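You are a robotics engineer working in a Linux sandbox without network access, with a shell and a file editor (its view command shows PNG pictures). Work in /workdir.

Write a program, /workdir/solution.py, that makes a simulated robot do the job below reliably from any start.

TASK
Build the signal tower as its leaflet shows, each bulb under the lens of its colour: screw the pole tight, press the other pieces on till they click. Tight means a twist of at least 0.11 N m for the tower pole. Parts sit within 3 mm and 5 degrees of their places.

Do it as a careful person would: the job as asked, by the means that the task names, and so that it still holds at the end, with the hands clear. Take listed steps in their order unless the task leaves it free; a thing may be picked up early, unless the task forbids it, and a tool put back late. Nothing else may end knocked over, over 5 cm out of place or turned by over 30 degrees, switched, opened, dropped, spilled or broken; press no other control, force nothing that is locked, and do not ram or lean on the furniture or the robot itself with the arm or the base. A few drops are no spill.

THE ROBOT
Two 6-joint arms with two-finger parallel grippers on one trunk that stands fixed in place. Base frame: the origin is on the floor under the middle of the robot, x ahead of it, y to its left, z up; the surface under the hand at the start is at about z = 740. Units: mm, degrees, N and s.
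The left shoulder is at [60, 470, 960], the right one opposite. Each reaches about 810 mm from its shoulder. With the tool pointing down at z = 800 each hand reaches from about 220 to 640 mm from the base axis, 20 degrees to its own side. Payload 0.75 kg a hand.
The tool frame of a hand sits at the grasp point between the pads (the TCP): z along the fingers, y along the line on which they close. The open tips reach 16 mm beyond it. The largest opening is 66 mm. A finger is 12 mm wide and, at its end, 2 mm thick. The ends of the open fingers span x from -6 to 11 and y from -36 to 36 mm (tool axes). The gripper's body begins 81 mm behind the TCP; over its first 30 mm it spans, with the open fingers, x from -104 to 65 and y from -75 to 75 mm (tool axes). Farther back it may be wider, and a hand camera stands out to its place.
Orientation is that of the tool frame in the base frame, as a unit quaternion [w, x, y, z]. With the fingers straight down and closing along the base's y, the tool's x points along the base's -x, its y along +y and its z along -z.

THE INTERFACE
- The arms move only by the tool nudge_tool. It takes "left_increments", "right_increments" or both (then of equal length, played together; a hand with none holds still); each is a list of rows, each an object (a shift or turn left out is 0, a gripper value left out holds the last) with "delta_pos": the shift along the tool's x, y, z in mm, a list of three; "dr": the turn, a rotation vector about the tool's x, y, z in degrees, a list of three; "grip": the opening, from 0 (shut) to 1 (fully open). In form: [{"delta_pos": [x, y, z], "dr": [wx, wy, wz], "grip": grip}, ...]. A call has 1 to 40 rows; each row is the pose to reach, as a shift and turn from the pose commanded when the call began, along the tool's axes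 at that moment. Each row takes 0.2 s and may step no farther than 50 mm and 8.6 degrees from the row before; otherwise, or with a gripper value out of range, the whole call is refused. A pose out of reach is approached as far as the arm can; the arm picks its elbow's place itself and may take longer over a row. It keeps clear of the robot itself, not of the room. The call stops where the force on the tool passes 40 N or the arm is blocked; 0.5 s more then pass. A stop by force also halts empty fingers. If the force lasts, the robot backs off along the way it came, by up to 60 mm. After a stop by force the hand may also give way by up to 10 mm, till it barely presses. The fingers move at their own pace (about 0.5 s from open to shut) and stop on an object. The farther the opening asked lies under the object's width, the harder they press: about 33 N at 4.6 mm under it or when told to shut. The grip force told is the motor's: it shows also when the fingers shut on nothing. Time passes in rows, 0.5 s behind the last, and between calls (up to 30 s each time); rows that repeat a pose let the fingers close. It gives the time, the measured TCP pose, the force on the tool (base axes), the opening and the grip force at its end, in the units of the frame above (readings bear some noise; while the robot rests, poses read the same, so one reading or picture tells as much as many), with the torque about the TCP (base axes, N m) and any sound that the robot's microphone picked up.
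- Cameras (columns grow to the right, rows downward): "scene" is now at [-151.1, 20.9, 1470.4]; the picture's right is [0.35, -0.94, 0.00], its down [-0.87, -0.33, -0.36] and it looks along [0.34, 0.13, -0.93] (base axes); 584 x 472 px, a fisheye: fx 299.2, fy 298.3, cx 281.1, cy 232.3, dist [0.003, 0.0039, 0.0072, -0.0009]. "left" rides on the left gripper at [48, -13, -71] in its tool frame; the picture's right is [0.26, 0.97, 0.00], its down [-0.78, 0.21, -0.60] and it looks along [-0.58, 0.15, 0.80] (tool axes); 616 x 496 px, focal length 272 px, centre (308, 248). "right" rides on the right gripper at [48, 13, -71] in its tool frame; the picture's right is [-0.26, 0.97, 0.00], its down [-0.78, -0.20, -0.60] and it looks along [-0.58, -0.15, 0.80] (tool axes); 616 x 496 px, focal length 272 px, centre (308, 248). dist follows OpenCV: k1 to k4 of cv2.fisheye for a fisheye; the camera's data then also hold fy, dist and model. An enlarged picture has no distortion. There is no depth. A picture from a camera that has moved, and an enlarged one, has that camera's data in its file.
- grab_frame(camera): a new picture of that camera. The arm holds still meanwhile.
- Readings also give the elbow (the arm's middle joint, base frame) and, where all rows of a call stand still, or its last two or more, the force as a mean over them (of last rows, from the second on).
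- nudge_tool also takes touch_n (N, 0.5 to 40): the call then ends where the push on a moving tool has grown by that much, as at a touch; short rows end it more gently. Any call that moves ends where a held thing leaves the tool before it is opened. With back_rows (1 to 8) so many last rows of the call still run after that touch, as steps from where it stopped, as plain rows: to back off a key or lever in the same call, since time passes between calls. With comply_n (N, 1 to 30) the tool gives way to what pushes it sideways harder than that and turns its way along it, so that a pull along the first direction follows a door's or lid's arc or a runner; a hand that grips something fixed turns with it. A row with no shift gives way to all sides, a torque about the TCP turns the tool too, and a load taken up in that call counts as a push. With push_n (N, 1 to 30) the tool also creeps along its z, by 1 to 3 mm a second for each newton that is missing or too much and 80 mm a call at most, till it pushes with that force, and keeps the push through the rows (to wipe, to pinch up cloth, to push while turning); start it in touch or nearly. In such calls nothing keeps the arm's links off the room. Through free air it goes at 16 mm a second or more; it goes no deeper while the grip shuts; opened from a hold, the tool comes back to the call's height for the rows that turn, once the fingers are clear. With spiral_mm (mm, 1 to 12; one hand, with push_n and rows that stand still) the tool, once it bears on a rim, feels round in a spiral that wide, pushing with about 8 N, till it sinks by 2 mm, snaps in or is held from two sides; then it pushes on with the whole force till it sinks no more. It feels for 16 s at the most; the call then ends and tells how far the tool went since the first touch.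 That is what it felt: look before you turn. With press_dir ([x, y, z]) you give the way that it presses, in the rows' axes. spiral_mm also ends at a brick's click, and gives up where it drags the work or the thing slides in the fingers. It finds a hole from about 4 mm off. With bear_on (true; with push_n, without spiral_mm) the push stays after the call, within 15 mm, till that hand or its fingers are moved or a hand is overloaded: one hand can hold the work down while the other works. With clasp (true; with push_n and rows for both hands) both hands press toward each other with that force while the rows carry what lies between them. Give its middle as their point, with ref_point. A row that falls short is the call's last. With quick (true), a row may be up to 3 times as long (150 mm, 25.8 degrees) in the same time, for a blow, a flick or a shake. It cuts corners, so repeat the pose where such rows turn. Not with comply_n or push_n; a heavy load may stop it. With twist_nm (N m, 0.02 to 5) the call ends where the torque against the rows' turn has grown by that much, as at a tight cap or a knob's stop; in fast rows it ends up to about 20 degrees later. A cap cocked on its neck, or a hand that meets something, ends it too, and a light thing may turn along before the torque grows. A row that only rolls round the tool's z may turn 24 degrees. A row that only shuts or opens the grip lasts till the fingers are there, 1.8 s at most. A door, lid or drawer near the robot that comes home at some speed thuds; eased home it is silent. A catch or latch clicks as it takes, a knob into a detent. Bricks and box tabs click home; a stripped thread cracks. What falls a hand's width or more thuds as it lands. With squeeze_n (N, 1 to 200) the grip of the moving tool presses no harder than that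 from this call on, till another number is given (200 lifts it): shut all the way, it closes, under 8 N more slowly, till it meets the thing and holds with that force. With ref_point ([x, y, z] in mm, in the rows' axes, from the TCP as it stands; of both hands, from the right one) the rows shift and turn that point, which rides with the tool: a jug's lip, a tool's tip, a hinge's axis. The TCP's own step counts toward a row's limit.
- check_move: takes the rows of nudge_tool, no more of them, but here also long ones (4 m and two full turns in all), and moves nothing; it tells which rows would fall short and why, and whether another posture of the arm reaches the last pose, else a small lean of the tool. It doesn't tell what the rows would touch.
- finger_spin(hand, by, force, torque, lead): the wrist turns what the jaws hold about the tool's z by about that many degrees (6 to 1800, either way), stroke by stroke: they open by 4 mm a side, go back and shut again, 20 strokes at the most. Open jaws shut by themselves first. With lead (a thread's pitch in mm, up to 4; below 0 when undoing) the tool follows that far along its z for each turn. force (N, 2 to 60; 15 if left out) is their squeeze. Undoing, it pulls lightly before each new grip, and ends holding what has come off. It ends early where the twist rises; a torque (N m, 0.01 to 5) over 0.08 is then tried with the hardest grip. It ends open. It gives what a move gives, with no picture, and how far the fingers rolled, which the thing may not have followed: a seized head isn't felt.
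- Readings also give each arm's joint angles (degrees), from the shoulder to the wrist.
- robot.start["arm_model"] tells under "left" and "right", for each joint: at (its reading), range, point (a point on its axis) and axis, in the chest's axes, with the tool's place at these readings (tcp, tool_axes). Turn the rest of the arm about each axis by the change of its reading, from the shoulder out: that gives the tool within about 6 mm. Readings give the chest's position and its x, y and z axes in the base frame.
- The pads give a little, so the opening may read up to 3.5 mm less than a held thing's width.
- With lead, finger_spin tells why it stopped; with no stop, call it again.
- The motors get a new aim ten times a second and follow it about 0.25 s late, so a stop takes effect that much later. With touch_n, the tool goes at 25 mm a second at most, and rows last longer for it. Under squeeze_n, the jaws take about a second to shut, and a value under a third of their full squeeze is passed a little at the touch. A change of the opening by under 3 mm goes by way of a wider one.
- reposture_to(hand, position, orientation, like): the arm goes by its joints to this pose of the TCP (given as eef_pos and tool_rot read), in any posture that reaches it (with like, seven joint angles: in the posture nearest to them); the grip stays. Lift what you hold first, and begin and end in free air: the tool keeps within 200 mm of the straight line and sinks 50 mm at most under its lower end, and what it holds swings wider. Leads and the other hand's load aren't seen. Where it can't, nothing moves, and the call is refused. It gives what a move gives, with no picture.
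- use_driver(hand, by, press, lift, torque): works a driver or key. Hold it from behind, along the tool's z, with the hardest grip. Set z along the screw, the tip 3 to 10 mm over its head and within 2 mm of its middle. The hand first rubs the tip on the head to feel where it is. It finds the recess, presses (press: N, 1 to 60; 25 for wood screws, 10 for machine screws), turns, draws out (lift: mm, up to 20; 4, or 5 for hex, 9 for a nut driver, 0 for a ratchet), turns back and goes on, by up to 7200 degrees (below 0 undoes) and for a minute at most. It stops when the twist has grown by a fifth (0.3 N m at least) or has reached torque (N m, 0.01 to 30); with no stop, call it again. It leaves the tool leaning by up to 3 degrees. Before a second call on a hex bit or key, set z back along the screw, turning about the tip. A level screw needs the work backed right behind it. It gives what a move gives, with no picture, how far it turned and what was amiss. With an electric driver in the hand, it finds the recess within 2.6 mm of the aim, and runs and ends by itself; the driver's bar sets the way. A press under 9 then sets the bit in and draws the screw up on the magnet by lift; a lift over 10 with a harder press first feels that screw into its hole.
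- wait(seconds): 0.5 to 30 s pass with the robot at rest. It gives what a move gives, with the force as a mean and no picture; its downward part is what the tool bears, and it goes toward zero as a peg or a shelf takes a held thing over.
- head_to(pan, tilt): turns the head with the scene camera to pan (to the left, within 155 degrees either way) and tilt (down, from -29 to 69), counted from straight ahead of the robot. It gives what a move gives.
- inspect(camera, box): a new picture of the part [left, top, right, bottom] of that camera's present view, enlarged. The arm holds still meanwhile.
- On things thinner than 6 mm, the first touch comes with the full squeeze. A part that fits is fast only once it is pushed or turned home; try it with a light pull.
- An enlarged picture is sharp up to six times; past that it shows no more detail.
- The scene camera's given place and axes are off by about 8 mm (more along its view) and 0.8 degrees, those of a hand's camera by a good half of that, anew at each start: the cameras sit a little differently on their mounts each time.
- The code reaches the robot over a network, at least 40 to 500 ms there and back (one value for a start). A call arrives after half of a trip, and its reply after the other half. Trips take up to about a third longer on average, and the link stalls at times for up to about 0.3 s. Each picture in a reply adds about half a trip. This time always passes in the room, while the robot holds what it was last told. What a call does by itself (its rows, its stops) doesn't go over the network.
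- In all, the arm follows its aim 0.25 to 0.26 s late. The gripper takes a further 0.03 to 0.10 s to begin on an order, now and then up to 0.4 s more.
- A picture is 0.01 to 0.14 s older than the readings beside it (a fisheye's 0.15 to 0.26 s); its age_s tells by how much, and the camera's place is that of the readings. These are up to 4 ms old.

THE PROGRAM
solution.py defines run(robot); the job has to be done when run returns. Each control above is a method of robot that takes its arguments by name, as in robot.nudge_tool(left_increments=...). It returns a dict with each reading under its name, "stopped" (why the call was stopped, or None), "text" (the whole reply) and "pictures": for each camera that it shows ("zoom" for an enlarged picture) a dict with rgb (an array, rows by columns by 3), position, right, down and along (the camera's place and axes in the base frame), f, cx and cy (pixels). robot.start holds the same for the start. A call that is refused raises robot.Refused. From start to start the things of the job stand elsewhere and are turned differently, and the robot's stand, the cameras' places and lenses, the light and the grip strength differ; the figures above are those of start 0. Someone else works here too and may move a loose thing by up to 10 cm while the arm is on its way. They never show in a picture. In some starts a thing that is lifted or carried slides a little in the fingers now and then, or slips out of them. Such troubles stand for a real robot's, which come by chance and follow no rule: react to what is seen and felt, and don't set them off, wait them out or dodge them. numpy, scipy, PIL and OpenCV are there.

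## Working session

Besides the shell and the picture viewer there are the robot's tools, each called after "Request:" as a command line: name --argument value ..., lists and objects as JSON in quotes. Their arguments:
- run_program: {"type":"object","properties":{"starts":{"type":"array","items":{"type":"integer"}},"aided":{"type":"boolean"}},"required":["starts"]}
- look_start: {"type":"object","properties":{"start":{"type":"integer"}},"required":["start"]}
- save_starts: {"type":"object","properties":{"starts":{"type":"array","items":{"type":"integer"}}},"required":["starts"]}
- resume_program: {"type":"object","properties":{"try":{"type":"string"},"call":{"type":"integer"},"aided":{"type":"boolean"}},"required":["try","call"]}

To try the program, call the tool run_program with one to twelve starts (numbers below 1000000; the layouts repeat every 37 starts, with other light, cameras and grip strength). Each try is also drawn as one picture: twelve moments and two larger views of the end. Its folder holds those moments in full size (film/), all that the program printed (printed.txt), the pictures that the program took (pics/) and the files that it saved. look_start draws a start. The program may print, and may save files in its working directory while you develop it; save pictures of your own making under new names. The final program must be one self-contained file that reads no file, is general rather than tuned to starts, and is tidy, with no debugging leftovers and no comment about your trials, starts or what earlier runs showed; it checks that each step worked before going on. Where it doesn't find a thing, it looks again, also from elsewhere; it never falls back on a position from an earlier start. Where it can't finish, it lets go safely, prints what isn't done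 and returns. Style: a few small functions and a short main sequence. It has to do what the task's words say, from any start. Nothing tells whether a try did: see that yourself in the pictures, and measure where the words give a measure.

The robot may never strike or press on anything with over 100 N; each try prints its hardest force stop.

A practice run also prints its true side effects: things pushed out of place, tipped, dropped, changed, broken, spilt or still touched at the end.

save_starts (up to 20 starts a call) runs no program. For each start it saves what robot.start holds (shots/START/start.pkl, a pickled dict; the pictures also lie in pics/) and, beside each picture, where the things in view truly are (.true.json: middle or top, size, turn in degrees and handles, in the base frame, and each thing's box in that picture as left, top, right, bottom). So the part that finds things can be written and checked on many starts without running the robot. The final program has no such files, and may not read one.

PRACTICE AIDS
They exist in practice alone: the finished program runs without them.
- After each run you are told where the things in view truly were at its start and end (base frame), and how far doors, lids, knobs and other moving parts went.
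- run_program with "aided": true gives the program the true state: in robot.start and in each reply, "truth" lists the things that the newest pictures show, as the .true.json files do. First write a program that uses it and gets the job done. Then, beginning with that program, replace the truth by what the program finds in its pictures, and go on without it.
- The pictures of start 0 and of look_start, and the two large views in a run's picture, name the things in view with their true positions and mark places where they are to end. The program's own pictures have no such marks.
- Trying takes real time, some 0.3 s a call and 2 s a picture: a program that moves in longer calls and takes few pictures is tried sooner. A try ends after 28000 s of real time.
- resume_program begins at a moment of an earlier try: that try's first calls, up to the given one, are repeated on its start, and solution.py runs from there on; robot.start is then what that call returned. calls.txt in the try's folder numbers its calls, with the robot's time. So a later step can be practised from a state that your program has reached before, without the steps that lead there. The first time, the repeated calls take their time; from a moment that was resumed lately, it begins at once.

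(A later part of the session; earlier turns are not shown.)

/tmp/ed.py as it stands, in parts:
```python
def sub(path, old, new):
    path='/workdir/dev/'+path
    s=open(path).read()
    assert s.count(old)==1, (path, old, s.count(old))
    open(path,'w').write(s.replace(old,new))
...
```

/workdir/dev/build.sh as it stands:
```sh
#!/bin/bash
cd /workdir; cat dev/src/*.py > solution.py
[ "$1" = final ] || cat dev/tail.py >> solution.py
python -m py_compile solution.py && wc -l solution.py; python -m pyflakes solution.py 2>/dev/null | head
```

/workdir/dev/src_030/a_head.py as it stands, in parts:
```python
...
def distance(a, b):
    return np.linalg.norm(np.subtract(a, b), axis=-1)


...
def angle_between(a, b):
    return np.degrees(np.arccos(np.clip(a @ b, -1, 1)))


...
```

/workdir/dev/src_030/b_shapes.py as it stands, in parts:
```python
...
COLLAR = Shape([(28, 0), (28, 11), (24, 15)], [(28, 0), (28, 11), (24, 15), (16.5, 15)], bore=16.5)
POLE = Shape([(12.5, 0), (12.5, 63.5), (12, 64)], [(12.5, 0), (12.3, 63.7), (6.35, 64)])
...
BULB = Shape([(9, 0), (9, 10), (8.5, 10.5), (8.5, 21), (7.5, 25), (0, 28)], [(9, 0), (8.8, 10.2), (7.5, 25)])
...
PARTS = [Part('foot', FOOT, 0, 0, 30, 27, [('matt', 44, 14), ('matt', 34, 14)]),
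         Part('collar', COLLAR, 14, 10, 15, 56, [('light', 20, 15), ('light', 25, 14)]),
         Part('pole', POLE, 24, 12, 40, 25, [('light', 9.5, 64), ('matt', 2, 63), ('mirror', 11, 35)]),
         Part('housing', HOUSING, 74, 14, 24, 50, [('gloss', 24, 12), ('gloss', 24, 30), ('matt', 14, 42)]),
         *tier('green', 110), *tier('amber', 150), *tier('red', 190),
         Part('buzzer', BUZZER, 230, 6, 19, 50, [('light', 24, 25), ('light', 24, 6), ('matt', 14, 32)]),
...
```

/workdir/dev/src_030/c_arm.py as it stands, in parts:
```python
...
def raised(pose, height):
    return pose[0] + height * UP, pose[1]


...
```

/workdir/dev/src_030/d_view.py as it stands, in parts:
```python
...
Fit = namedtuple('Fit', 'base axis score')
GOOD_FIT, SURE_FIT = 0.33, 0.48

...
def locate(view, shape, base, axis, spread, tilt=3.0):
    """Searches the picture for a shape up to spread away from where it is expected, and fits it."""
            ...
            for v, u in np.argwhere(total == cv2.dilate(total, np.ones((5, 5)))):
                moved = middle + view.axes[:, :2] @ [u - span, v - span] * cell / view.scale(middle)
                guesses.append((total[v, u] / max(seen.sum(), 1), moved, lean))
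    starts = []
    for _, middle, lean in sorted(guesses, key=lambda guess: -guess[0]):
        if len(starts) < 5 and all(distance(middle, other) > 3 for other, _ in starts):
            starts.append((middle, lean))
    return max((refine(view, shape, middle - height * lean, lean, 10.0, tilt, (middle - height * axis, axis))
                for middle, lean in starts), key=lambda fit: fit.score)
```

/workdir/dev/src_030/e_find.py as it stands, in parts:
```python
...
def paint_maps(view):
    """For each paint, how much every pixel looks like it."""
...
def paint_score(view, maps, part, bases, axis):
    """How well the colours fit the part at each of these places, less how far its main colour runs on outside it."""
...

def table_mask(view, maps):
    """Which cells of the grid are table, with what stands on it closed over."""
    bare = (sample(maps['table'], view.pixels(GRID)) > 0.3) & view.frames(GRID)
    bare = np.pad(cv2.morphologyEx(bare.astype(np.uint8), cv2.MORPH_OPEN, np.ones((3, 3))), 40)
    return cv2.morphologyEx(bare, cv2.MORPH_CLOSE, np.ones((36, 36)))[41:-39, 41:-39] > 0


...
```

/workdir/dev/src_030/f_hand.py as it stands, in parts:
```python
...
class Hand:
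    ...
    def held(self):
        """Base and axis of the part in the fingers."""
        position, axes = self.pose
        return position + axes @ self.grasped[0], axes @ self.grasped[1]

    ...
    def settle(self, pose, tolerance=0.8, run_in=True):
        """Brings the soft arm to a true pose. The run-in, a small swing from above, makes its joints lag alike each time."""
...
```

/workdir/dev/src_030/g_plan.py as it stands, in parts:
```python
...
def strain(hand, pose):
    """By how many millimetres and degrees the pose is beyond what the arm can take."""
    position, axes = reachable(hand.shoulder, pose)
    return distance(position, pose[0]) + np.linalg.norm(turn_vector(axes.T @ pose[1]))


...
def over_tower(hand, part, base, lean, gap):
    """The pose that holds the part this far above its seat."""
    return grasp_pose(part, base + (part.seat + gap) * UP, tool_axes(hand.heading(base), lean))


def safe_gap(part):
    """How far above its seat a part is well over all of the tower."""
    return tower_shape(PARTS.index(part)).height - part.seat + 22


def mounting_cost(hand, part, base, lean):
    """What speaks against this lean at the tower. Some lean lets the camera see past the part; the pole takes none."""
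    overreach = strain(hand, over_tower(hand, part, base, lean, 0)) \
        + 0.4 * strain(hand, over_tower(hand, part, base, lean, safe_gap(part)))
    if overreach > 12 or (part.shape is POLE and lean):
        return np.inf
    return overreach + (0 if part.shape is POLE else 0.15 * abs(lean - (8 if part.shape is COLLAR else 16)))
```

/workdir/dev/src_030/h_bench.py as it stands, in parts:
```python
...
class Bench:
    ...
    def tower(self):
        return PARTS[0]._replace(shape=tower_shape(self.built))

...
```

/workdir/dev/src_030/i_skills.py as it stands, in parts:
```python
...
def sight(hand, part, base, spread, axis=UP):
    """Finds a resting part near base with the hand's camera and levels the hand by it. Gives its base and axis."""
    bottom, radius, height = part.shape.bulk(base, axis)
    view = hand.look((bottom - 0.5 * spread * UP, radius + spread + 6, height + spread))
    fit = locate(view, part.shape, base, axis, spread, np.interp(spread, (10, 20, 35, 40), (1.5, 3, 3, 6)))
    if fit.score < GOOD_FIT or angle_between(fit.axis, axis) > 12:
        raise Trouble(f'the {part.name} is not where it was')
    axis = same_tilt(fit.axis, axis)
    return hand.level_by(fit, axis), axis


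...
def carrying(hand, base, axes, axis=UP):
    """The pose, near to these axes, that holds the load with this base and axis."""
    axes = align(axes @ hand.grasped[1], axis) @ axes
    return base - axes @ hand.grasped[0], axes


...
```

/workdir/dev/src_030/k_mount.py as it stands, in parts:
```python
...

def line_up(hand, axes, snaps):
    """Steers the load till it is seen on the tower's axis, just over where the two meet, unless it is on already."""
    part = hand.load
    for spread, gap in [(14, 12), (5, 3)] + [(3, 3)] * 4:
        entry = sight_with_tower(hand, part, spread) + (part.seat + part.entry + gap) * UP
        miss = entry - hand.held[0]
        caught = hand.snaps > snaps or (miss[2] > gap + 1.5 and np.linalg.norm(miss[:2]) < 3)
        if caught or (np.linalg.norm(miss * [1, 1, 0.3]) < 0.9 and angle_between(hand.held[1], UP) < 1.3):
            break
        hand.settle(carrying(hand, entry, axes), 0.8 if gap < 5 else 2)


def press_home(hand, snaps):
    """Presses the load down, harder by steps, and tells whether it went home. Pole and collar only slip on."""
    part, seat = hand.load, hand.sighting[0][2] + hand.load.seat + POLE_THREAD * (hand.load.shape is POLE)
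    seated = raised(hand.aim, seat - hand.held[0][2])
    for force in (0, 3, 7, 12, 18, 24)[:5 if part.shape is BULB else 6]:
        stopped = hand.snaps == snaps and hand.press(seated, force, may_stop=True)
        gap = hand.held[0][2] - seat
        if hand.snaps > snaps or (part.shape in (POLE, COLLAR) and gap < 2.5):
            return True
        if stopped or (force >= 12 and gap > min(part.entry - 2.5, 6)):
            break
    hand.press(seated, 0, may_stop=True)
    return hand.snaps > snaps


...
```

```bash
cd /workdir/dev && python - <<'E'
import sys; sys.path.insert(0,'/tmp')
from ed import *
sub('src/g_plan.py', '''    """What speaks against this lean at the tower. Some lean lets the camera see past the part; the pole takes none."""
    overreach = strain(hand, over_tower(hand, part, base, lean, 0)) \\
        + 0.4 * strain(hand, over_tower(hand, part, base, lean, safe_gap(part)))
    if overreach > 12 or (part.shape is POLE and lean):
        return np.inf
    return overreach + (0 if part.shape is POLE else 0.15 * abs(lean - (8 if part.shape is COLLAR else 16)))
''', '''    """What speaks against this lean at the tower. A stretched arm steers badly; some lean lets the camera see past the part."""
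    overreach = strain(hand, over_tower(hand, part, base, lean, part.entry)) \\
        + 0.4 * strain(hand, over_tower(hand, part, base, lean, safe_gap(part)))
    return np.inf if overreach > 6 else 2 * overreach + 0.15 * abs(lean - (8 if part.shape in (POLE, COLLAR) else 16))
''')
sub('src/d_view.py', '''GOOD_FIT, SURE_FIT = 0.33, 0.48''', '''GOOD_FIT, FAIR_FIT, SURE_FIT = 0.33, 0.42, 0.48''')
sub('src/d_view.py', '''                for middle, lean in starts), key=lambda fit: fit.score)
''', '''                for middle, lean in starts), key=lambda fit: fit.score)


def search(view, shape, base, axis, spread):
    """Locates a shape whose place and tilt are only roughly known, and looks more widely if it must."""
    for reach, tilt in ((spread, 3 if spread < 40 else 6), (1.3 * spread, 8)):
        fit = locate(view, shape, base, axis, reach, tilt)
        if fit.score < SURE_FIT:
            fit = locate(view, shape, fit.base, fit.axis, 12)
        if fit.score > FAIR_FIT:
            return fit
    return fit._replace(score=0)
''')
sub('src/e_find.py', '''def table_mask(view, maps):''', '''def has_its_colour(view, part, fit):
    """Whether the fitted thing is painted more like this part than like the others of the same shape."""
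    maps, twins = paint_maps(view), [twin for twin in PARTS if twin.shape is part.shape]
    return all(paint_score(view, maps, part, fit.base[None], fit.axis) >= paint_score(view, maps, twin, fit.base[None], fit.axis)
               for twin in twins)


def table_mask(view, maps):''')
sub('src/i_skills.py', '''    fit = locate(view, part.shape, base, axis, spread, np.interp(spread, (10, 20, 35, 40), (1.5, 3, 3, 6)))
    if fit.score < GOOD_FIT or angle_between(fit.axis, axis) > 12:
''', '''    rough = spread > 10
    fit = search(view, part.shape, base, axis, spread) if rough else locate(view, part.shape, base, axis, spread, 1.5)
    if fit.score < GOOD_FIT or angle_between(fit.axis, axis) > 12 or (rough and not has_its_colour(view, part, fit)):
''')
sub('src/k_mount.py', '''    """Steers the load till it is seen on the tower's axis, just over where the two meet, unless it is on already."""''',
 '''    """Steers the load to the tower's axis, just over where the two meet. Tells whether it is there, or on already."""''')
sub('src/k_mount.py', '''            break
        hand.settle(carrying(hand, entry, axes), 0.8 if gap < 5 else 2)
''', '''            return True
        hand.settle(carrying(hand, entry, axes), 0.8 if gap < 5 else 2)
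    return distance(entry[:2], hand.held[0][:2]) < 2.5
''')
sub('src/k_mount.py', '''    seated = raised(hand.aim, seat - hand.held[0][2])
    for force in (0, 3, 7, 12, 18, 24)[:5 if part.shape is BULB else 6]:
''', '''    seated, slips_on = raised(hand.aim, seat - hand.held[0][2]), part.shape in (POLE, COLLAR)
    for force in (0, 3, 7, 12, 18, 24)[:3 if slips_on else 5 if part.shape is BULB else 6]:
''')
sub('src/k_mount.py', '''(part.shape in (POLE, COLLAR) and gap < 2.5)''', '''(slips_on and gap < 2.5)''')
sub('src/k_mount.py', '''        line_up(hand, axes, snaps)
        if press_home(hand, snaps):
''', '''        if line_up(hand, axes, snaps) and press_home(hand, snaps):
''')
E
cd /workdir; (python dev/plansim.py $(seq 0 18) > /tmp/p1.txt & python dev/plansim.py $(seq 19 36) > /tmp/p2.txt; wait); cat /tmp/p1.txt /tmp/p2.txt | cut -c1-260
```

```text
0 8s [430. -75.] [384.  -8.] [577. 564.] drag R0/0 R8/2 R8/0 L16/0 R12/1 L16/1 L16/1 R16/0 L16/0 R16/1 R16/0 L20/1
1 10s [580.  25.] [424.  40.] [563. 627.] [way cover L8/0 0] drag L32/2 L16/1 R16/2 R16/0 R20/2 L16/0 L36/3 R24/4 L16/0 R28/2 R28/2 L16/0
2 7s [430.  75.] [416.  32.] [564. 615.] drag L0/0 L8/0 L8/0 R16/0 R16/0 L16/0 L16/0 R20/1 L16/1 L16/0 R28/2 L16/3
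3 14s [480. -75.] [328.  -8.] [548. 534.] [way green bulb L0/1 3] drag R0/0 L8/0 R8/0 R16/0 L16/2 L16/0 L28/3 R16/0 L16/0 R12/1 R16/0 L16/1
4 18s [430. -75.] [416. -32.] [615. 564.] drag R0/0 R8/2 R8/1 L16/0 R24/4 L16/0 R16/2 R16/1 L24/1 R16/0 R16/0 R28/2
5 9s [480.  25.] [392. -24.] [595. 556.] [way pole R8/1 2] drag L12/1 L8/0 R8/1 L16/0 R16/0 L16/0 L16/0 R16/0 L16/1 R16/3 R16/1 L24/1
6 29s [430. -75.] [368. -16.] [575. 549.] drag R0/0 L24/2 R8/0 L16/0 R32/3 L16/0 L20/1 R16/0 L16/0 R16/0 L32/3 L20/5
7 3s [430.  75.] [288.  40.] [487. 559.] drag L0/0 L8/0 R8/0 L12/1 R16/0 L20/1 L16/1 L16/0 L16/1 R16/0 R16/0 L16/0
8 7s [ 480. -125.] [304.  48.] [487. 573.] [way collar L8/0 0] drag R0/0 L8/0 R28/5 L16/0 R16/1 L16/0 L16/0 R16/0 L24/1 R16/0 R16/0 L16/0
9 14s [530. -75.] [368. -56.] [610. 516.] [way amber bulb R32/5 6] drag R16/1 L8/0 L8/1 L12/2 R16/1 L16/0 L16/1 R16/0 L20/1 R16/0 L24/1 L32/3
10 14s [480. -25.] [384.   8.] [564. 577.] [way red lens R8/0 0] drag R12/1 L8/0 R8/1 L16/0 R16/0 L32/3 R16/0 R20/1 R28/2 R16/0 R16/2 L16/0
11 16s [ 480. -125.] [408.  24.] [566. 604.] drag R8/0 L8/0 R8/0 L16/1 R16/2 L32/3 R16/1 R16/0 R40/4 R24/2 L28/3 R24/2
12 44s [480.  75.] [328. -48.] [583. 500.] [way amber bulb R8/2 2] [way buzzer L4/0 1] drag L20/1 L8/0 [relay inf pole R44/6 7] L8/1 R16/1 R20/1 L16/0 R16/0 R24/1 L12/1 R16/1 L20/1 L20/1
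13 61s [530.  25.] [376.  -8.] [573. 560.] [way collar L12/0 0] [way amber bulb L8/4 4] drag R32/2 L8/0 L8/0 L16/1 [relay 25 green bulb R44/14 14] L16/0 L16/0 L16/0 R16/0 R16/0 R16/0 L16/0
14 9s [480. -75.] [384.  -8.] [577. 564.] [way collar L0/1 3] drag R0/0 L0/2 R8/0 R16/1 R24/2 L16/0 L16/0 R16/0 L20/1 R16/2 R20/1 L20/1
15 38s [530. -25.] [376. -16.] [580. 553.] drag R20/1 L8/0 L8/0 L16/0 R16/0 L16/0 L16/0 R32/3 R48/15 R16/0 R16/0 L24/2
16 10s [530.  25.] [376.   8.] [560. 573.] [way housing R8/0 0] drag L20/1 L8/0 L32/4 R16/0 L16/0 L16/4 R20/1 L16/0 R16/0 L16/0 L16/0
17 3s [480.  25.] [320. -16.] [551. 523.] drag L12/1 L8/0 R8/1 R8/1 L16/0 L16/0 L16/1 R16/0 L16/0 R16/0 L16/0 L36/3
18 26s [ 480. -125.] [352.  64.] [500. 609.] [way pole R8/1 1] [way amber bulb R0/5 5] drag R8/0 L8/0 R8/0 R32/3 R16/1 L16/2 R16/0 R20/1 R20/1 R28/2 R24/1 L24/1
19 10s [480. -75.] [336. -24.] [566. 524.] [way amber lens R8/0 0] drag R0/0 L8/0 R8/0 L16/0 R4/2 L16/0 L16/0 R16/0 R20/1 R16/0 R16/0 R32/2
20 17s [ 530. -175.] [344. -16.] [563. 536.] [way amber bulb L8/0 0] [way cover R0/1 1] drag R0/0 L8/0 R8/0 R12/1 R16/1 L28/2 L16/0 R16/0 L16/0 R36/3 R16/0 R16/0
21 22s [480. -25.] [328.  40.] [507. 576.] [way buzzer R4/1 1] drag R12/1 R8/0 R28/3 R16/1 R16/5 L16/0 L16/0 L28/3 L16/0 R16/0 R16/0 L16/0
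22 9s [480. -75.] [392. -16.] [589. 562.] [way red bulb L24/1 2] drag R0/0 L4/2 L8/0 L16/0 R32/3 L16/0 R16/0 R16/1 R12/1 R16/0 L20/1
23 6s [430.  25.] [408.  24.] [566. 604.] drag L0/1 L8/0 L8/0 L16/1 R16/1 L16/2 L16/1 R16/0 L16/0 R24/2 R24/2 L20/1
24 8s [480. -25.] [392. -16.] [589. 562.] [way amber bulb R8/0 0] drag R12/1 R8/1 R8/0 L16/1 R16/0 L16/0 R16/0 R16/0 L16/0 R16/0 L20/2 R36/3
25 29s [480. -75.] [392.  16.] [562. 589.] [way red bulb L8/2 2] drag R4/0 L4/2 R8/0 R8/2 R8/3 L16/0 L16/1 R16/0 L16/0 R20/1 R32/3 L16/1
26 15s [480.  25.] [328.  24.] [520. 562.] [way amber lens R8/0 1] drag L12/1 L8/0 R8/1 R16/1 R8/2 R32/3 L16/0 R12/1 R16/0 R16/0 L16/0 L16/0
27 26s [480. -25.] [376.  -8.] [573. 560.] [way pole R8/1 2] drag R12/1 L8/0 R8/1 L16/0 R28/2 L32/3 L40/5 R12/1 L12/1 R16/0 R20/1 R24/2
28 14s [430.  25.] [400.  24.] [561. 600.] drag L0/0 L8/1 R8/0 L8/1 R16/0 L16/1 L16/1 L32/3 L20/1 L16/0 R24/2 L16/3
29 8s [480.  75.] [328.   0.] [541. 541.] [way buzzer R0/1 1] drag L0/0 R0/3 R8/0 L16/0 R16/0 L16/1 L16/0 L16/0 L16/0 R16/0 R16/0 L16/0
30 7s [430. -25.] [384.  -8.] [577. 564.] drag R0/0 L8/0 R12/1 L8/2 R16/1 L16/0 L16/1 R16/0 L16/1 R16/1 R16/0 L20/1
31 4s [480. -25.] [320. -32.] [565. 509.] drag R12/1 L8/0 R8/0 L16/1 R12/1 L16/0 R16/1 R16/0 L16/0 R36/3 L16/0 L32/3
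32 8s [480. -75.] [376. -16.] [580. 553.] [way collar L8/1 2] drag R0/0 L8/1 R8/0 L16/0 R16/0 L16/0 L16/1 R16/0 R32/3 R16/0 L16/0 L20/1
33 6s [430.  25.] [408.  24.] [566. 604.] drag L0/0 L8/0 R8/0 L16/0 R16/0 L16/0 L16/0 L16/2 L16/0 R24/2 R24/1 L16/2
34 13s [480. -25.] [328.  40.] [507. 576.] [way housing L4/1 1] drag R12/1 L8/0 R16/1 L16/0 R16/1 R12/1 L16/0 L16/0 R16/0 R16/0 R16/0 L28/3
35 19s [480.  25.] [328. -24.] [562. 520.] [way amber lens R8/0 0] [way red bulb L4/3 3] drag L12/1 L20/2 L8/0 R16/0 R16/0 L16/0 L16/0 R16/0 L16/0 L16/0 R20/1 L16/0
36 30s [530.  75.] [376.  16.] [553. 580.] [way cover L8/2 2] drag L12/1 L8/0 R20/12 L16/1 L16/1 L16/0 L16/0 R16/0 L16/1 R24/1 R16/0 L16/0
```

```bash
cd /workdir && dev/build.sh && cp -r dev/src dev/src_031
```

```text
1698 solution.py
```

Request:
run_program --starts '[22,25,34,35,36,0,1,4,6,8,9,49]' --aided true

```text
start 22: the program ran to its end; ended at 1074 s after 579 calls; force stops 0; side effects: none; picture: runs/031_start22/film.png
truly, at the start (base frame, mm): foot collar middle [320.0, 44.0, 747.0], turned -100.0 degrees; tower pole middle [453.0, 122.0, 772.0], turned -18.0 degrees; terminal housing middle [362.0, 131.0, 765.0], turned 109.0 degrees; green bulb middle [646.0, -147.0, 754.0], turned -54.0 degrees; green lens middle [537.0, 209.0, 767.0], turned 126.0 degrees; amber lens middle [546.0, -303.0, 767.0], turned 0.0 degrees; red bulb middle [381.0, -58.0, 754.0], turned 136.0 degrees; red lens middle [309.0, -284.0, 767.0], turned 172.0 degrees; tower buzzer middle [379.0, -178.0, 756.0], turned -151.0 degrees; top cover middle [514.0, 58.0, 748.0], turned -104.0 degrees; tower foot middle [480.0, -75.0, 758.0], turned -90.0 degrees; signal tower leaflet middle [779.0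, -90.0, 873.0], turned -91.0 degrees
truly, at the end (base frame, mm): foot collar middle [395.0, -14.0, 761.0], turned -87.0 degrees; tower pole middle [397.0, -15.0, 796.0], turned -33.0 degrees; terminal housing middle [397.0, -15.0, 840.0], turned 105.0 degrees; green lens middle [397.0, -15.0, 878.0], turned 101.0 degrees; amber lens middle [397.0, -15.0, 918.0], turned 37.0 degrees; red lens middle [397.0, -15.0, 958.0], turned 161.0 degrees; tower buzzer middle [397.0, -15.0, 987.0], turned -137.0 degrees; top cover middle [397.0, -15.0, 1005.0], turned -99.0 degrees; hose coupling middle [580.0, 465.0, 752.0], turned -90.0 degrees
The signal tower is built.

start 25: the program ran to its end; ended at 1151 s after 514 calls; force stops 0; side effects: none; picture: runs/031_start25/film.png
truly, at the start (base frame, mm): foot collar middle [412.0, 127.0, 747.0], turned 9.0 degrees; tower pole middle [329.0, -244.0, 772.0], turned -31.0 degrees; terminal housing middle [331.0, -50.0, 765.0], turned -10.0 degrees; green bulb middle [398.0, -196.0, 754.0], turned -96.0 degrees; green lens middle [414.0, 207.0, 767.0], turned 23.0 degrees; amber bulb middle [310.0, 94.0, 754.0], turned -117.0 degrees; amber lens middle [465.0, -229.0, 767.0], turned 157.0 degrees; red bulb middle [406.0, 5.0, 754.0], turned 111.0 degrees; red lens middle [327.0, -123.0, 767.0], turned -5.0 degrees; tower buzzer middle [562.0, -181.0, 756.0], turned -150.0 degrees; top cover middle [517.0, 77.0, 748.0], turned 75.0 degrees; tower foot middle [480.0, -75.0, 758.0], turned -90.0 degrees
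truly, at the end (base frame, mm): foot collar middle [391.0, 23.0, 761.0], turned 12.0 degrees; tower pole middle [391.0, 22.0, 796.0], turned -14.0 degrees; terminal housing middle [391.0, 22.0, 840.0], turned -29.0 degrees; green lens middle [391.0, 22.0, 878.0], turned 3.0 degrees; amber bulb middle [391.0, 22.0, 910.0], turned -89.0 degrees; amber lens middle [391.0, 22.0, 918.0], turned -174.0 degrees; red bulb middle [391.0, 22.0, 950.0], turned 125.0 degrees; red lens middle [391.0, 22.0, 958.0], turned 8.0 degrees; tower buzzer middle [391.0, 22.0, 987.0], turned -119.0 degrees; top cover middle [391.0, 22.0, 1005.0], turned 63.0 degrees
Trouble: the housing is not where it was.
The signal tower is built.

start 34: the program ran to its end; ended at 1093 s after 499 calls; force stops 0; side effects: none; picture: runs/031_start34/film.png
truly, at the start (base frame, mm): foot collar middle [330.0, 302.0, 747.0], turned 98.0 degrees; tower pole middle [554.0, -146.0, 772.0], turned -129.0 degrees; terminal housing middle [386.0, 28.0, 765.0], turned -85.0 degrees; green bulb middle [460.0, -233.0, 754.0], turned -45.0 degrees; green lens middle [381.0, -172.0, 767.0], turned 159.0 degrees; amber bulb middle [323.0, 190.0, 754.0], turned -32.0 degrees; amber lens middle [449.0, 108.0, 767.0], turned 56.0 degrees; red bulb middle [348.0, -67.0, 754.0], turned 146.0 degrees; red lens middle [328.0, -268.0, 767.0], turned -52.0 degrees; tower buzzer middle [460.0, -167.0, 756.0], turned -9.0 degrees; top cover middle [580.0, 190.0, 748.0], turned -129.0 degrees; tower foot middle [480.0, -25.0, 758.0], turned -90.0 degrees
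truly, at the end (base frame, mm): foot collar middle [379.0, 11.0, 761.0], turned 69.0 degrees; tower pole middle [381.0, 12.0, 796.0], turned -113.0 degrees; terminal housing middle [381.0, 12.0, 840.0], turned -59.0 degrees; green lens middle [381.0, 12.0, 878.0], turned 173.0 degrees; amber bulb middle [381.0, 12.0, 910.0], turned -44.0 degrees; amber lens middle [381.0, 12.0, 918.0], turned 42.0 degrees; red bulb middle [381.0, 12.0, 950.0], turned 129.0 degrees; red lens middle [381.0, 12.0, 958.0], turned -46.0 degrees; tower buzzer middle [381.0, 12.0, 987.0], turned 12.0 degrees; top cover middle [381.0, 12.0, 1005.0], turned -158.0 degrees
The signal tower is built.

start 35: the program ran to its end; ended at 1000 s after 516 calls; force stops 0; side effects: none; picture: runs/031_start35/film.png
truly, at the start (base frame, mm): foot collar middle [548.0, 337.0, 747.0], turned -106.0 degrees; tower pole middle [499.0, 165.0, 772.0], turned -89.0 degrees; terminal housing middle [460.0, -171.0, 765.0], turned 116.0 degrees; green bulb middle [530.0, -184.0, 754.0], turned 149.0 degrees; green lens middle [339.0, 245.0, 767.0], turned 166.0 degrees; amber bulb middle [428.0, 188.0, 754.0], turned 136.0 degrees; amber lens middle [342.0, -42.0, 767.0], turned -83.0 degrees; red bulb middle [391.0, 20.0, 754.0], turned -146.0 degrees; red lens middle [367.0, 96.0, 767.0], turned -64.0 degrees; tower buzzer middle [663.0, -219.0, 756.0], turned 119.0 degrees; top cover middle [496.0, 254.0, 748.0], turned 176.0 degrees; tower foot middle [480.0, 25.0, 758.0], turned -90.0 degrees; signal tower leaflet middle [709.0, 111.0, 873.0], turned -87.0 degrees
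truly, at the end (base frame, mm): foot collar middle [322.0, -30.0, 761.0], turned -175.0 degrees; tower pole middle [323.0, -29.0, 796.0], turned -141.0 degrees; terminal housing middle [323.0, -29.0, 840.0], turned 140.0 degrees; green lens middle [323.0, -29.0, 878.0], turned 143.0 degrees; amber bulb middle [323.0, -29.0, 910.0], turned 111.0 degrees; amber lens middle [323.0, -29.0, 918.0], turned -82.0 degrees; red bulb middle [323.0, -29.0, 950.0], turned -170.0 degrees; red lens middle [323.0, -29.0, 958.0], turned -74.0 degrees; tower buzzer middle [323.0, -29.0, 987.0], turned 156.0 degrees; top cover middle [323.0, -29.0, 1005.0], turned 138.0 degrees; hose coupling middle [580.0, 565.0, 752.0], turned -90.0 degrees
The signal tower is built.

start 36: the program ran to its end; ended at 1024 s after 535 calls; force stops 0; side effects: none; picture: runs/031_start36/film.png
truly, at the start (base frame, mm): foot collar middle [523.0, 352.0, 747.0], turned -127.0 degrees; tower pole middle [608.0, -119.0, 772.0], turned 157.0 degrees; terminal housing middle [369.0, 397.0, 765.0], turned -11.0 degrees; green bulb middle [386.0, 145.0, 754.0], turned -59.0 degrees; green lens middle [488.0, 196.0, 767.0], turned 63.0 degrees; amber bulb middle [548.0, 282.0, 754.0], turned 53.0 degrees; amber lens middle [544.0, -59.0, 767.0], turned -169.0 degrees; red bulb middle [449.0, 261.0, 754.0], turned -63.0 degrees; red lens middle [595.0, -191.0, 767.0], turned -92.0 degrees; tower buzzer middle [380.0, -103.0, 756.0], turned 123.0 degrees; top cover middle [410.0, 73.0, 748.0], turned 117.0 degrees; tower foot middle [530.0, 75.0, 758.0], turned -90.0 degrees
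truly, at the end (base frame, mm): foot collar middle [371.0, 11.0, 761.0], turned -177.0 degrees; tower pole middle [370.0, 11.0, 796.0], turned 158.0 degrees; terminal housing middle [370.0, 11.0, 840.0], turned -54.0 degrees; green bulb middle [370.0, 11.0, 870.0], turned -55.0 degrees; green lens middle [370.0, 11.0, 878.0], turned 40.0 degrees; amber bulb middle [370.0, 11.0, 910.0], turned 18.0 degrees; amber lens middle [370.0, 11.0, 918.0], turned -152.0 degrees; red bulb middle [370.0, 11.0, 950.0], turned -136.0 degrees; red lens middle [370.0, 11.0, 958.0], turned -59.0 degrees; tower buzzer middle [370.0, 11.0, 987.0], turned 135.0 degrees; top cover middle [370.0, 11.0, 1005.0], turned -177.0 degrees
The signal tower is built.

start 0: the program ran to its end; ended at 864 s after 457 calls; force stops 0; side effects: none; picture: runs/031_start0/film.png
truly, at the start (base frame, mm): foot collar middle [464.0, -174.0, 747.0], turned -175.0 degrees; tower pole middle [478.0, -255.0, 772.0], turned 47.0 degrees; terminal housing middle [476.0, 74.0, 765.0], turned -47.0 degrees; green bulb middle [308.0, -198.0, 754.0], turned -117.0 degrees; green lens middle [299.0, 83.0, 767.0], turned -170.0 degrees; amber bulb middle [359.0, 260.0, 754.0], turned -138.0 degrees; amber lens middle [279.0, -32.0, 767.0], turned 15.0 degrees; red bulb middle [381.0, 139.0, 754.0], turned -112.0 degrees; red lens middle [289.0, -313.0, 767.0], turned 15.0 degrees; tower buzzer middle [433.0, -333.0, 756.0], turned 148.0 degrees; top cover middle [296.0, 224.0, 748.0], turned -97.0 degrees; tower foot middle [430.0, -75.0, 758.0], turned -90.0 degrees; clamp plate middle [680.0, 355.0, 744.0], turned 0.0 degrees; signal tower leaflet middle [690.0, -135.0, 873.0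], turned -91.0 degrees
truly, at the end (base frame, mm): foot collar middle [390.0, -18.0, 761.0], turned -89.0 degrees; tower pole middle [391.0, -18.0, 796.0], turned 66.0 degrees; terminal housing middle [391.0, -18.0, 840.0], turned -63.0 degrees; green lens middle [391.0, -18.0, 878.0], turned -171.0 degrees; amber bulb middle [391.0, -18.0, 910.0], turned 162.0 degrees; amber lens middle [391.0, -18.0, 918.0], turned -3.0 degrees; red bulb middle [391.0, -18.0, 950.0], turned -124.0 degrees; red lens middle [391.0, -18.0, 958.0], turned -13.0 degrees; tower buzzer middle [391.0, -18.0, 987.0], turned 179.0 degrees; top cover middle [391.0, -18.0, 1005.0], turned -138.0 degrees; hose coupling middle [530.0, 465.0, 752.0], turned -90.0 degrees
The signal tower is built.

start 1: the program ran to its end; ended at 1098 s after 557 calls; force stops 0; side effects: none; picture: runs/031_start1/film.png
truly, at the start (base frame, mm): foot collar middle [609.0, 142.0, 747.0], turned -144.0 degrees; tower pole middle [420.0, -120.0, 772.0], turned 143.0 degrees; terminal housing middle [486.0, -58.0, 765.0], turned 0.0 degrees; green bulb middle [468.0, -127.0, 754.0], turned 24.0 degrees; green lens middle [521.0, 353.0, 767.0], turned 15.0 degrees; amber bulb middle [707.0, 211.0, 754.0], turned -66.0 degrees; amber lens middle [556.0, -160.0, 767.0], turned 137.0 degrees; red bulb middle [480.0, 150.0, 754.0], turned 82.0 degrees; red lens middle [466.0, -206.0, 767.0], turned -107.0 degrees; tower buzzer middle [681.0, -219.0, 756.0], turned 98.0 degrees; top cover middle [426.0, 26.0, 748.0], turned -132.0 degrees; tower foot middle [580.0, 25.0, 758.0], turned -90.0 degrees
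truly, at the end (base frame, mm): foot collar middle [423.0, 43.0, 761.0], turned -174.0 degrees; tower pole middle [424.0, 41.0, 796.0], turned 156.0 degrees; terminal housing middle [424.0, 41.0, 840.0], turned 10.0 degrees; green bulb middle [424.0, 41.0, 870.0], turned -164.0 degrees; green lens middle [424.0, 41.0, 878.0], turned -17.0 degrees; amber bulb middle [424.0, 41.0, 910.0], turned -92.0 degrees; amber lens middle [424.0, 41.0, 918.0], turned 85.0 degrees; red bulb middle [424.0, 41.0, 950.0], turned 69.0 degrees; red lens middle [424.0, 41.0, 958.0], turned -97.0 degrees; tower buzzer middle [424.0, 41.0, 987.0], turned 129.0 degrees; top cover middle [424.0, 41.0, 1005.0], turned -131.0 degrees
Trouble: the green bulb is not where it was.
The signal tower is built.

start 4: the program ran to its end; ended at 941 s after 521 calls; force stops 0; side effects: none; picture: runs/031_start4/film.png
truly, at the start (base frame, mm): foot collar middle [503.0, -190.0, 747.0], turned 139.0 degrees; tower pole middle [465.0, -266.0, 772.0], turned 171.0 degrees; terminal housing middle [310.0, 13.0, 765.0], turned 134.0 degrees; green bulb middle [345.0, -59.0, 754.0], turned -90.0 degrees; green lens middle [480.0, 89.0, 767.0], turned -146.0 degrees; amber bulb middle [300.0, -230.0, 754.0], turned -78.0 degrees; amber lens middle [301.0, -296.0, 767.0], turned 101.0 degrees; red bulb middle [468.0, 155.0, 754.0], turned -175.0 degrees; red lens middle [403.0, -194.0, 767.0], turned 180.0 degrees; tower buzzer middle [302.0, -139.0, 756.0], turned -91.0 degrees; top cover middle [338.0, 143.0, 748.0], turned -36.0 degrees; tower foot middle [430.0, -75.0, 758.0], turned -90.0 degrees; signal tower leaflet middle [712.0, -121.0, 873.0], turned -91.0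 degrees
truly, at the end (base frame, mm): foot collar middle [412.0, -38.0, 761.0], turned 159.0 degrees; tower pole middle [412.0, -39.0, 796.0], turned -132.0 degrees; terminal housing middle [412.0, -39.0, 840.0], turned 139.0 degrees; green bulb middle [412.0, -39.0, 870.0], turned -63.0 degrees; green lens middle [412.0, -39.0, 878.0], turned -157.0 degrees; amber lens middle [412.0, -39.0, 918.0], turned 150.0 degrees; red bulb middle [412.0, -39.0, 950.0], turned 164.0 degrees; red lens middle [412.0, -39.0, 958.0], turned -168.0 degrees; tower buzzer middle [412.0, -39.0, 987.0], turned -93.0 degrees; top cover middle [412.0, -39.0, 1005.0], turned -51.0 degrees; hose coupling middle [530.0, 465.0, 752.0], turned -90.0 degrees
The signal tower is built.

start 6: the program ran to its end; ended at 1166 s after 526 calls; force stops 0; side effects: none; picture: runs/031_start6/film.png
truly, at the start (base frame, mm): foot collar middle [521.0, 233.0, 747.0], turned 180.0 degrees; tower pole middle [305.0, -329.0, 772.0], turned 142.0 degrees; terminal housing middle [278.0, 57.0, 765.0], turned 50.0 degrees; green bulb middle [300.0, -50.0, 754.0], turned 66.0 degrees; green lens middle [343.0, 180.0, 767.0], turned -49.0 degrees; amber bulb middle [511.0, 146.0, 754.0], turned -70.0 degrees; amber lens middle [403.0, -257.0, 767.0], turned -103.0 degrees; red bulb middle [345.0, 105.0, 754.0], turned -161.0 degrees; red lens middle [493.0, -195.0, 767.0], turned -13.0 degrees; tower buzzer middle [538.0, 41.0, 756.0], turned 150.0 degrees; top cover middle [442.0, 38.0, 748.0], turned 2.0 degrees; tower foot middle [430.0, -75.0, 758.0], turned -90.0 degrees
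truly, at the end (base frame, mm): foot collar middle [368.0, -31.0, 761.0], turned 146.0 degrees; tower pole middle [367.0, -31.0, 796.0], turned 163.0 degrees; terminal housing middle [367.0, -31.0, 840.0], turned 55.0 degrees; green lens middle [367.0, -31.0, 878.0], turned -61.0 degrees; amber bulb middle [367.0, -31.0, 910.0], turned -96.0 degrees; amber lens middle [367.0, -31.0, 918.0], turned -111.0 degrees; red bulb middle [367.0, -31.0, 950.0], turned -165.0 degrees; red lens middle [367.0, -31.0, 958.0], turned 9.0 degrees; tower buzzer middle [367.0, -31.0, 987.0], turned 134.0 degrees; top cover middle [367.0, -31.0, 1005.0], turned 24.0 degrees; hose coupling middle [530.0, 465.0, 752.0], turned -90.0 degrees
Trouble: the right hand does not get to the green bulb.
The signal tower is built.

start 8: the program ran to its end; ended at 986 s after 514 calls; force stops 0; side effects: none; picture: runs/031_start8/film.png
truly, at the start (base frame, mm): foot collar middle [376.0, -42.0, 747.0], turned -27.0 degrees; tower pole middle [610.0, -221.0, 772.0], turned -47.0 degrees; terminal housing middle [526.0, 147.0, 765.0], turned -152.0 degrees; green bulb middle [317.0, -329.0, 754.0], turned 35.0 degrees; green lens middle [444.0, 59.0, 767.0], turned -8.0 degrees; amber bulb middle [278.0, -113.0, 754.0], turned 77.0 degrees; amber lens middle [333.0, -229.0, 767.0], turned 13.0 degrees; red bulb middle [532.0, 3.0, 754.0], turned -59.0 degrees; red lens middle [571.0, -294.0, 767.0], turned -98.0 degrees; tower buzzer middle [445.0, -283.0, 756.0], turned -161.0 degrees; top cover middle [441.0, 255.0, 748.0], turned 46.0 degrees; tower foot middle [480.0, -125.0, 758.0], turned -90.0 degrees
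truly, at the end (base frame, mm): foot collar middle [324.0, 56.0, 761.0], turned -49.0 degrees; tower pole middle [324.0, 56.0, 796.0], turned -17.0 degrees; terminal housing middle [324.0, 56.0, 840.0], turned -175.0 degrees; green lens middle [324.0, 56.0, 878.0], turned 55.0 degrees; amber lens middle [324.0, 56.0, 918.0], turned 35.0 degrees; red lens middle [324.0, 56.0, 958.0], turned -54.0 degrees; tower buzzer middle [324.0, 56.0, 987.0], turned -124.0 degrees; top cover middle [324.0, 56.0, 1005.0], turned 17.0 degrees
The signal tower is built.

start 9: the program ran to its end; ended at 1024 s after 570 calls; force stops 0; side effects: none; picture: runs/031_start9/film.png
truly, at the start (base frame, mm): foot collar middle [515.0, 281.0, 747.0], turned -160.0 degrees; tower pole middle [433.0, 15.0, 772.0], turned -120.0 degrees; terminal housing middle [408.0, 141.0, 765.0], turned -171.0 degrees; green bulb middle [482.0, -183.0, 754.0], turned -10.0 degrees; green lens middle [341.0, 210.0, 767.0], turned -92.0 degrees; amber bulb middle [438.0, -46.0, 754.0], turned -166.0 degrees; amber lens middle [552.0, -232.0, 767.0], turned 83.0 degrees; red bulb middle [358.0, 70.0, 754.0], turned -177.0 degrees; red lens middle [391.0, -270.0, 767.0], turned 175.0 degrees; tower buzzer middle [514.0, 106.0, 756.0], turned 70.0 degrees; top cover middle [600.0, 104.0, 748.0], turned -148.0 degrees; tower foot middle [530.0, -75.0, 758.0], turned -90.0 degrees
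truly, at the end (base frame, mm): foot collar middle [377.0, 8.0, 761.0], turned 145.0 degrees; tower pole middle [378.0, 8.0, 796.0], turned -137.0 degrees; terminal housing middle [378.0, 8.0, 840.0], turned 174.0 degrees; green bulb middle [378.0, 8.0, 870.0], turned 41.0 degrees; green lens middle [378.0, 8.0, 878.0], turned -108.0 degrees; amber bulb middle [378.0, 8.0, 910.0], turned -114.0 degrees; amber lens middle [378.0, 8.0, 918.0], turned 113.0 degrees; red bulb middle [378.0, 8.0, 950.0], turned -149.0 degrees; red lens middle [378.0, 8.0, 958.0], turned -161.0 degrees; tower buzzer middle [378.0, 8.0, 987.0], turned 53.0 degrees; top cover middle [378.0, 8.0, 1005.0], turned -169.0 degrees
The signal tower is built.

start 49: the program ran to its end; ended at 1184 s after 637 calls; force stops 0; side effects: none; picture: runs/031_start49/film.png
truly, at the start (base frame, mm): foot collar middle [299.0, 47.0, 747.0], turned 56.0 degrees; tower pole middle [695.0, -135.0, 772.0], turned 170.0 degrees; terminal housing middle [450.0, -65.0, 765.0], turned -90.0 degrees; green bulb middle [514.0, -125.0, 754.0], turned -53.0 degrees; green lens middle [325.0, 173.0, 767.0], turned 8.0 degrees; amber bulb middle [390.0, -41.0, 754.0], turned 112.0 degrees; amber lens middle [572.0, -146.0, 767.0], turned -174.0 degrees; red bulb middle [329.0, 290.0, 754.0], turned -46.0 degrees; red lens middle [287.0, -168.0, 767.0], turned -144.0 degrees; tower buzzer middle [384.0, 83.0, 756.0], turned 174.0 degrees; top cover middle [493.0, 258.0, 748.0], turned 138.0 degrees; tower foot middle [480.0, 75.0, 758.0], turned -90.0 degrees; signal tower leaflet middle [654.0, 122.0, 873.0], turned -91.0 degrees
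truly, at the end (base frame, mm): foot collar middle [329.0, -52.0, 761.0], turned 42.0 degrees; tower pole middle [331.0, -50.0, 796.0], turned 158.0 degrees; terminal housing middle [331.0, -50.0, 840.0], turned -110.0 degrees; green lens middle [331.0, -50.0, 878.0], turned -9.0 degrees; amber bulb middle [331.0, -50.0, 910.0], turned 178.0 degrees; amber lens middle [331.0, -50.0, 918.0], turned -179.0 degrees; red bulb middle [331.0, -50.0, 950.0], turned -76.0 degrees; red lens middle [331.0, -50.0, 958.0], turned -124.0 degrees; tower buzzer middle [331.0, -50.0, 987.0], turned 145.0 degrees; top cover middle [331.0, -50.0, 1005.0], turned 100.0 degrees; hose coupling middle [580.0, 615.0, 752.0], turned -90.0 degrees
The signal tower is built.
```

```bash
cd /workdir; python dev/summ.py 031; grep -n -B22 -A14 "does not get to" runs/031_start6/log.txt | grep -v "DRIFT\|level_by" | cut -c1-190;  grep -n -B8 -A9 "housing is not where" runs/031_start25/log.txt | grep -v "DRIFT\|level_by" | cut -c1-250
```

```text
031_start0 t864 net 9 twist 0.326 collar 0.9 0.8 | green bulb<pop> refast green bulb<snap> amber bulb<pop> refast amber lens<snap> side housing <snap>
031_start1 t1098 net 9 twist 0.269 collar 1.4 1.9 2.0 2.0 reset 1.9 1.7 2.1 reset 1.9 | ! Trouble: the green bulb is not where it was. amber lens<pop, snap> side housing <snap>
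031_start4 t941 net 9 twist 0.267 collar 1.6 1.1 | amber lens<snap, pop> refast amber lens<pop> refast amber lens<snap> side housing side housing side green lens <snap>
031_start6 t1166 net 9 twist 0.205 collar 0.6 0.7 | ! Trouble: the right hand does not get to the green bulb. green bulb<snap, pop> refast green bulb<snap> amber bulb<pop> refast amber lens<snap> side housing <snap>
031_start8 t986 net 9 twist 0.275 collar 1.9 1.8 1.9 1.9 reset reset 0.5 | pole retry green lens<snap, pop> refast amber bulb<snap> side housing <snap>
031_start9 t1024 net 9 twist 0.213 collar 1.9 1.9 1.9 2.0 reset 0.7 | green lens<snap, pop> refast amber bulb<snap> side housing <snap>
031_start22 t1074 net 9 twist 0.254 collar 2.7 2.0 2.7 1.9 reset 2.0 2.0 1.0 reset reset 2.9 4.0 2.9 reset 2.9 2.9 2.9 reset 1.2 | pole retry green lens<snap, pop> refast amber bulb<snap> side housing <snap>
031_start25 t1151 net 9 twist 0.251 collar 0.7 0.8 | ! Trouble: the housing is not where it was. amber bulb<pop> refast amber lens<snap> side housing <snap>
031_start34 t1093 net 9 twist 0.244 collar 1.9 1.9 2.1 2.1 reset 1.6 | amber bulb<snap, pop> refast amber lens<snap> side housing <snap>
031_start35 t1000 net 9 twist 0.244 collar 1.8 1.8 1.9 1.9 reset 0.6 | amber bulb<pop> side housing <snap>
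031_start36 t1024 net 9 twist 0.129 0.309 collar 2.3 2.3 2.3 2.3 reset 1.4 | amber lens<snap, pop> refast red bulb<snap> side housing <snap>
031_start49 t1184 net 9 twist 0.237 collar 1.9 2.0 2.0 2.0 reset reset 1.5 | pole retry pole retry green bulb<pop> refast green bulb<snap> green lens<snap, pop> refast amber bulb<snap> side housing <snap>
257-#186 t406 c49    grip l 1 w 65.9 gf 0.1 read [366.6 -28.5 844.4]
258-#187 t408 c49    glide l miss [ 1.  -4.8  5.1] turn [-0.6  0.1  0. ]
259-#187 t408 c49 MOUNT  green bulb
260-#187 t408 c56 SIGHT_TOWER  right 32 30
262-#190 t425 c57    fit tower sc 0.67 moved [-3.3 -0.8  1.7] tilt 0.8 base [367.3 -31.1 741.7] foot(367 -31 740 t0)
264-#190 t425 c57 PICK  right green bulb R
266-#192 t432 c58    fit bulb sc 0.52 moved [-6.7 -3.  -2.9] tilt 0.5 base [291.  -49.7 737.1] green bulb(300 -50 740 t0)
268-#193 t435 c58    !!   ["right hand out of reach, approached as far as the arm can: row 6 (row 6: the arm would meet the robot's body; short by 5.0 mm and 1.0 degrees)"]
269-#194 t437 c58    !!   ["right hand out of reach, approached as far as the arm can: row 5 (row 5: the arm would meet the robot's body; short by 6.0 mm and 1.0 degrees)"]
270-#195 t439 c58    !!   ["right hand out of reach, approached as far as the arm can: row 6 (row 6: the arm would meet the robot's body; short by 8.0 mm and 1.0 degrees)"]
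271-#195 t439 c58    settle r n3 miss [-2.9 -2.8 -6.4] lag [0. 0. 0.]
273-#196 t439 c59    fit bulb sc 0.59 moved [1.7 0.2 0.6] tilt 0.4 base [293.4 -49.1 738. ] green bulb(300 -50 740 t0)
275-#197 t441 c59    !!   ["right hand out of reach, approached as far as the arm can: row 1 (row 1: the arm would meet the robot's body; short by 5.0 mm and 0.0 degrees)"]
276-#198 t442 c59    !!   ["right hand out of reach, approached as far as the arm can: row 1 (row 1: the arm would meet the robot's body; short by 5.0 mm and 0.0 degrees)"]
277-#199 t443 c59    !!   ["right hand out of reach, approached as far as the arm can: row 1 (row 1: the arm would meet the robot's body; short by 4.0 mm and 0.0 degrees)"]
278-#199 t443 c59    settle r n3 miss [  7.7   0.7 -18.6] lag [0. 0. 0.]
279:#199 t443 c59 PRINT Trouble: the right hand does not get to the green bulb.
280-#199 t443 c59 EMPTY_HANDS 
281-#201 t446 c59    glide l miss [ 2.4 -4.5  3.4] turn [1.1 0.  0.1]
282-#203 t449 c59    glide r miss [2.4 2.5 3.3] turn [ 0.6 -0.1 -0.2]
283-#203 t449 c59 RECOVER 
284-#209 t458 c72 found foot(366 -33) cover(441 36) red bulb(344 105) red lens(490 -198) amber lens(399 -260) amber bulb(512 146) green lens(343 180) buzzer(538 39) green bulb(297 -51) missi
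285-#209 t458 c72 STAND_UP  green bulb
287-#211 t476 c74 found foot(364 -20) missing [] suspects []
288-#211 t476 c80 REST sc 0.57 axis [0. 0. 1.] mid [294.3 -44.3 759.2] green bulb(300 -50 740 t0)
290-#211 t476 c80 MOUNT  green bulb
291-#211 t476 c87 SIGHT_TOWER  left 32 30
293-#214 t501 c88    fit tower sc 0.63 moved [5.2 1.2 6.2] tilt 0.7 base [373.  -28.4 746.2] foot(367 -31 740 t0)
283-#203 t457 c65    fit tower sc 0.65 moved [ 2.6 -0.2 -0.6] tilt 1.6 base [395.7  25.  739.4] foot(391 22 740 t0)
285-#203 t457 c65 PICK  right housing R
287-#205 t461 c65    fit housing sc 0.10 moved [-15.   51.9   5. ] tilt 0.0 base [305.9  10.8 745. ] housing(326 58 740 t0)
288-#205 t461 c66    fit housing sc 0.15 moved [ 0.2 10.4 -2.6] tilt 0.7 base [306.2  21.  742.5] housing(326 58 740 t0)
289-#205 t461 c69    fit housing sc 0.19 moved [21.1  9.8 48.1] tilt 4.4 base [340.7 -29.8 788.2] housing(326 58 740 t0)
290-#205 t461 c70    fit housing sc 0.22 moved [ 0.3 10.5 -6. ] tilt 1.0 base [341.4 -19.2 782.2] housing(326 58 740 t0)
291:#205 t461 c70 PRINT Trouble: the housing is not where it was.
292-#205 t461 c70 EMPTY_HANDS 
293-#207 t470 c70    glide l miss [ 1.7 -4.1 -0.5] turn [ 1.   0.8 -0.2]
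294-#209 t473 c70    glide r miss [ 1.1 -1.5  2.1] turn [0.5 0.1 0. ]
295-#209 t473 c70 RECOVER 
296-#215 t481 c108 found foot(404 12) cover(534 66) red bulb(356 145) amber bulb(322 87) amber lens(478 -246) red lens(336 -135) green lens(430 201) buzzer(578 -199) housing(336 49) green bulb(408 -211) missing [] suspects [('housing', 'housing(326 5
297-#215 t481 c108 STAND_UP  housing
299-#217 t516 c110 found foot(389 33) amber bulb(308 100) red bulb(337 158) missing ['red lens'] suspects []
300-#217 t516 c135 REST sc 0.44 axis [0. 0. 1.] mid [326.4  62.5 761.7] housing(326 58 740 t0)
```

```bash
cd /workdir && ls runs/031_start49 | grep -v "^fit" | tr '\n' ' '; ls runs/031_start49/pics | tail -6; ls runs/031_start49/film | tail -8; f=$(ls runs/031_start49/pics/*true* 2>/dev/null | tail -1); echo $f; [ -n "$f" ] && head -c 900 $f
```

```text
calls.txt film film.png find0006.jpg log.txt moves.pkl pics printed.txt solution.py views.pkl 678_zoom.json
678_zoom.png
680_zoom.json
680_zoom.png
682_zoom.json
682_zoom.png
04_176s.png
05_289s.png
06_362s.png
07_503s.png
08_696s.png
09_918s.png
10_1021s.png
11_1184s.png
```

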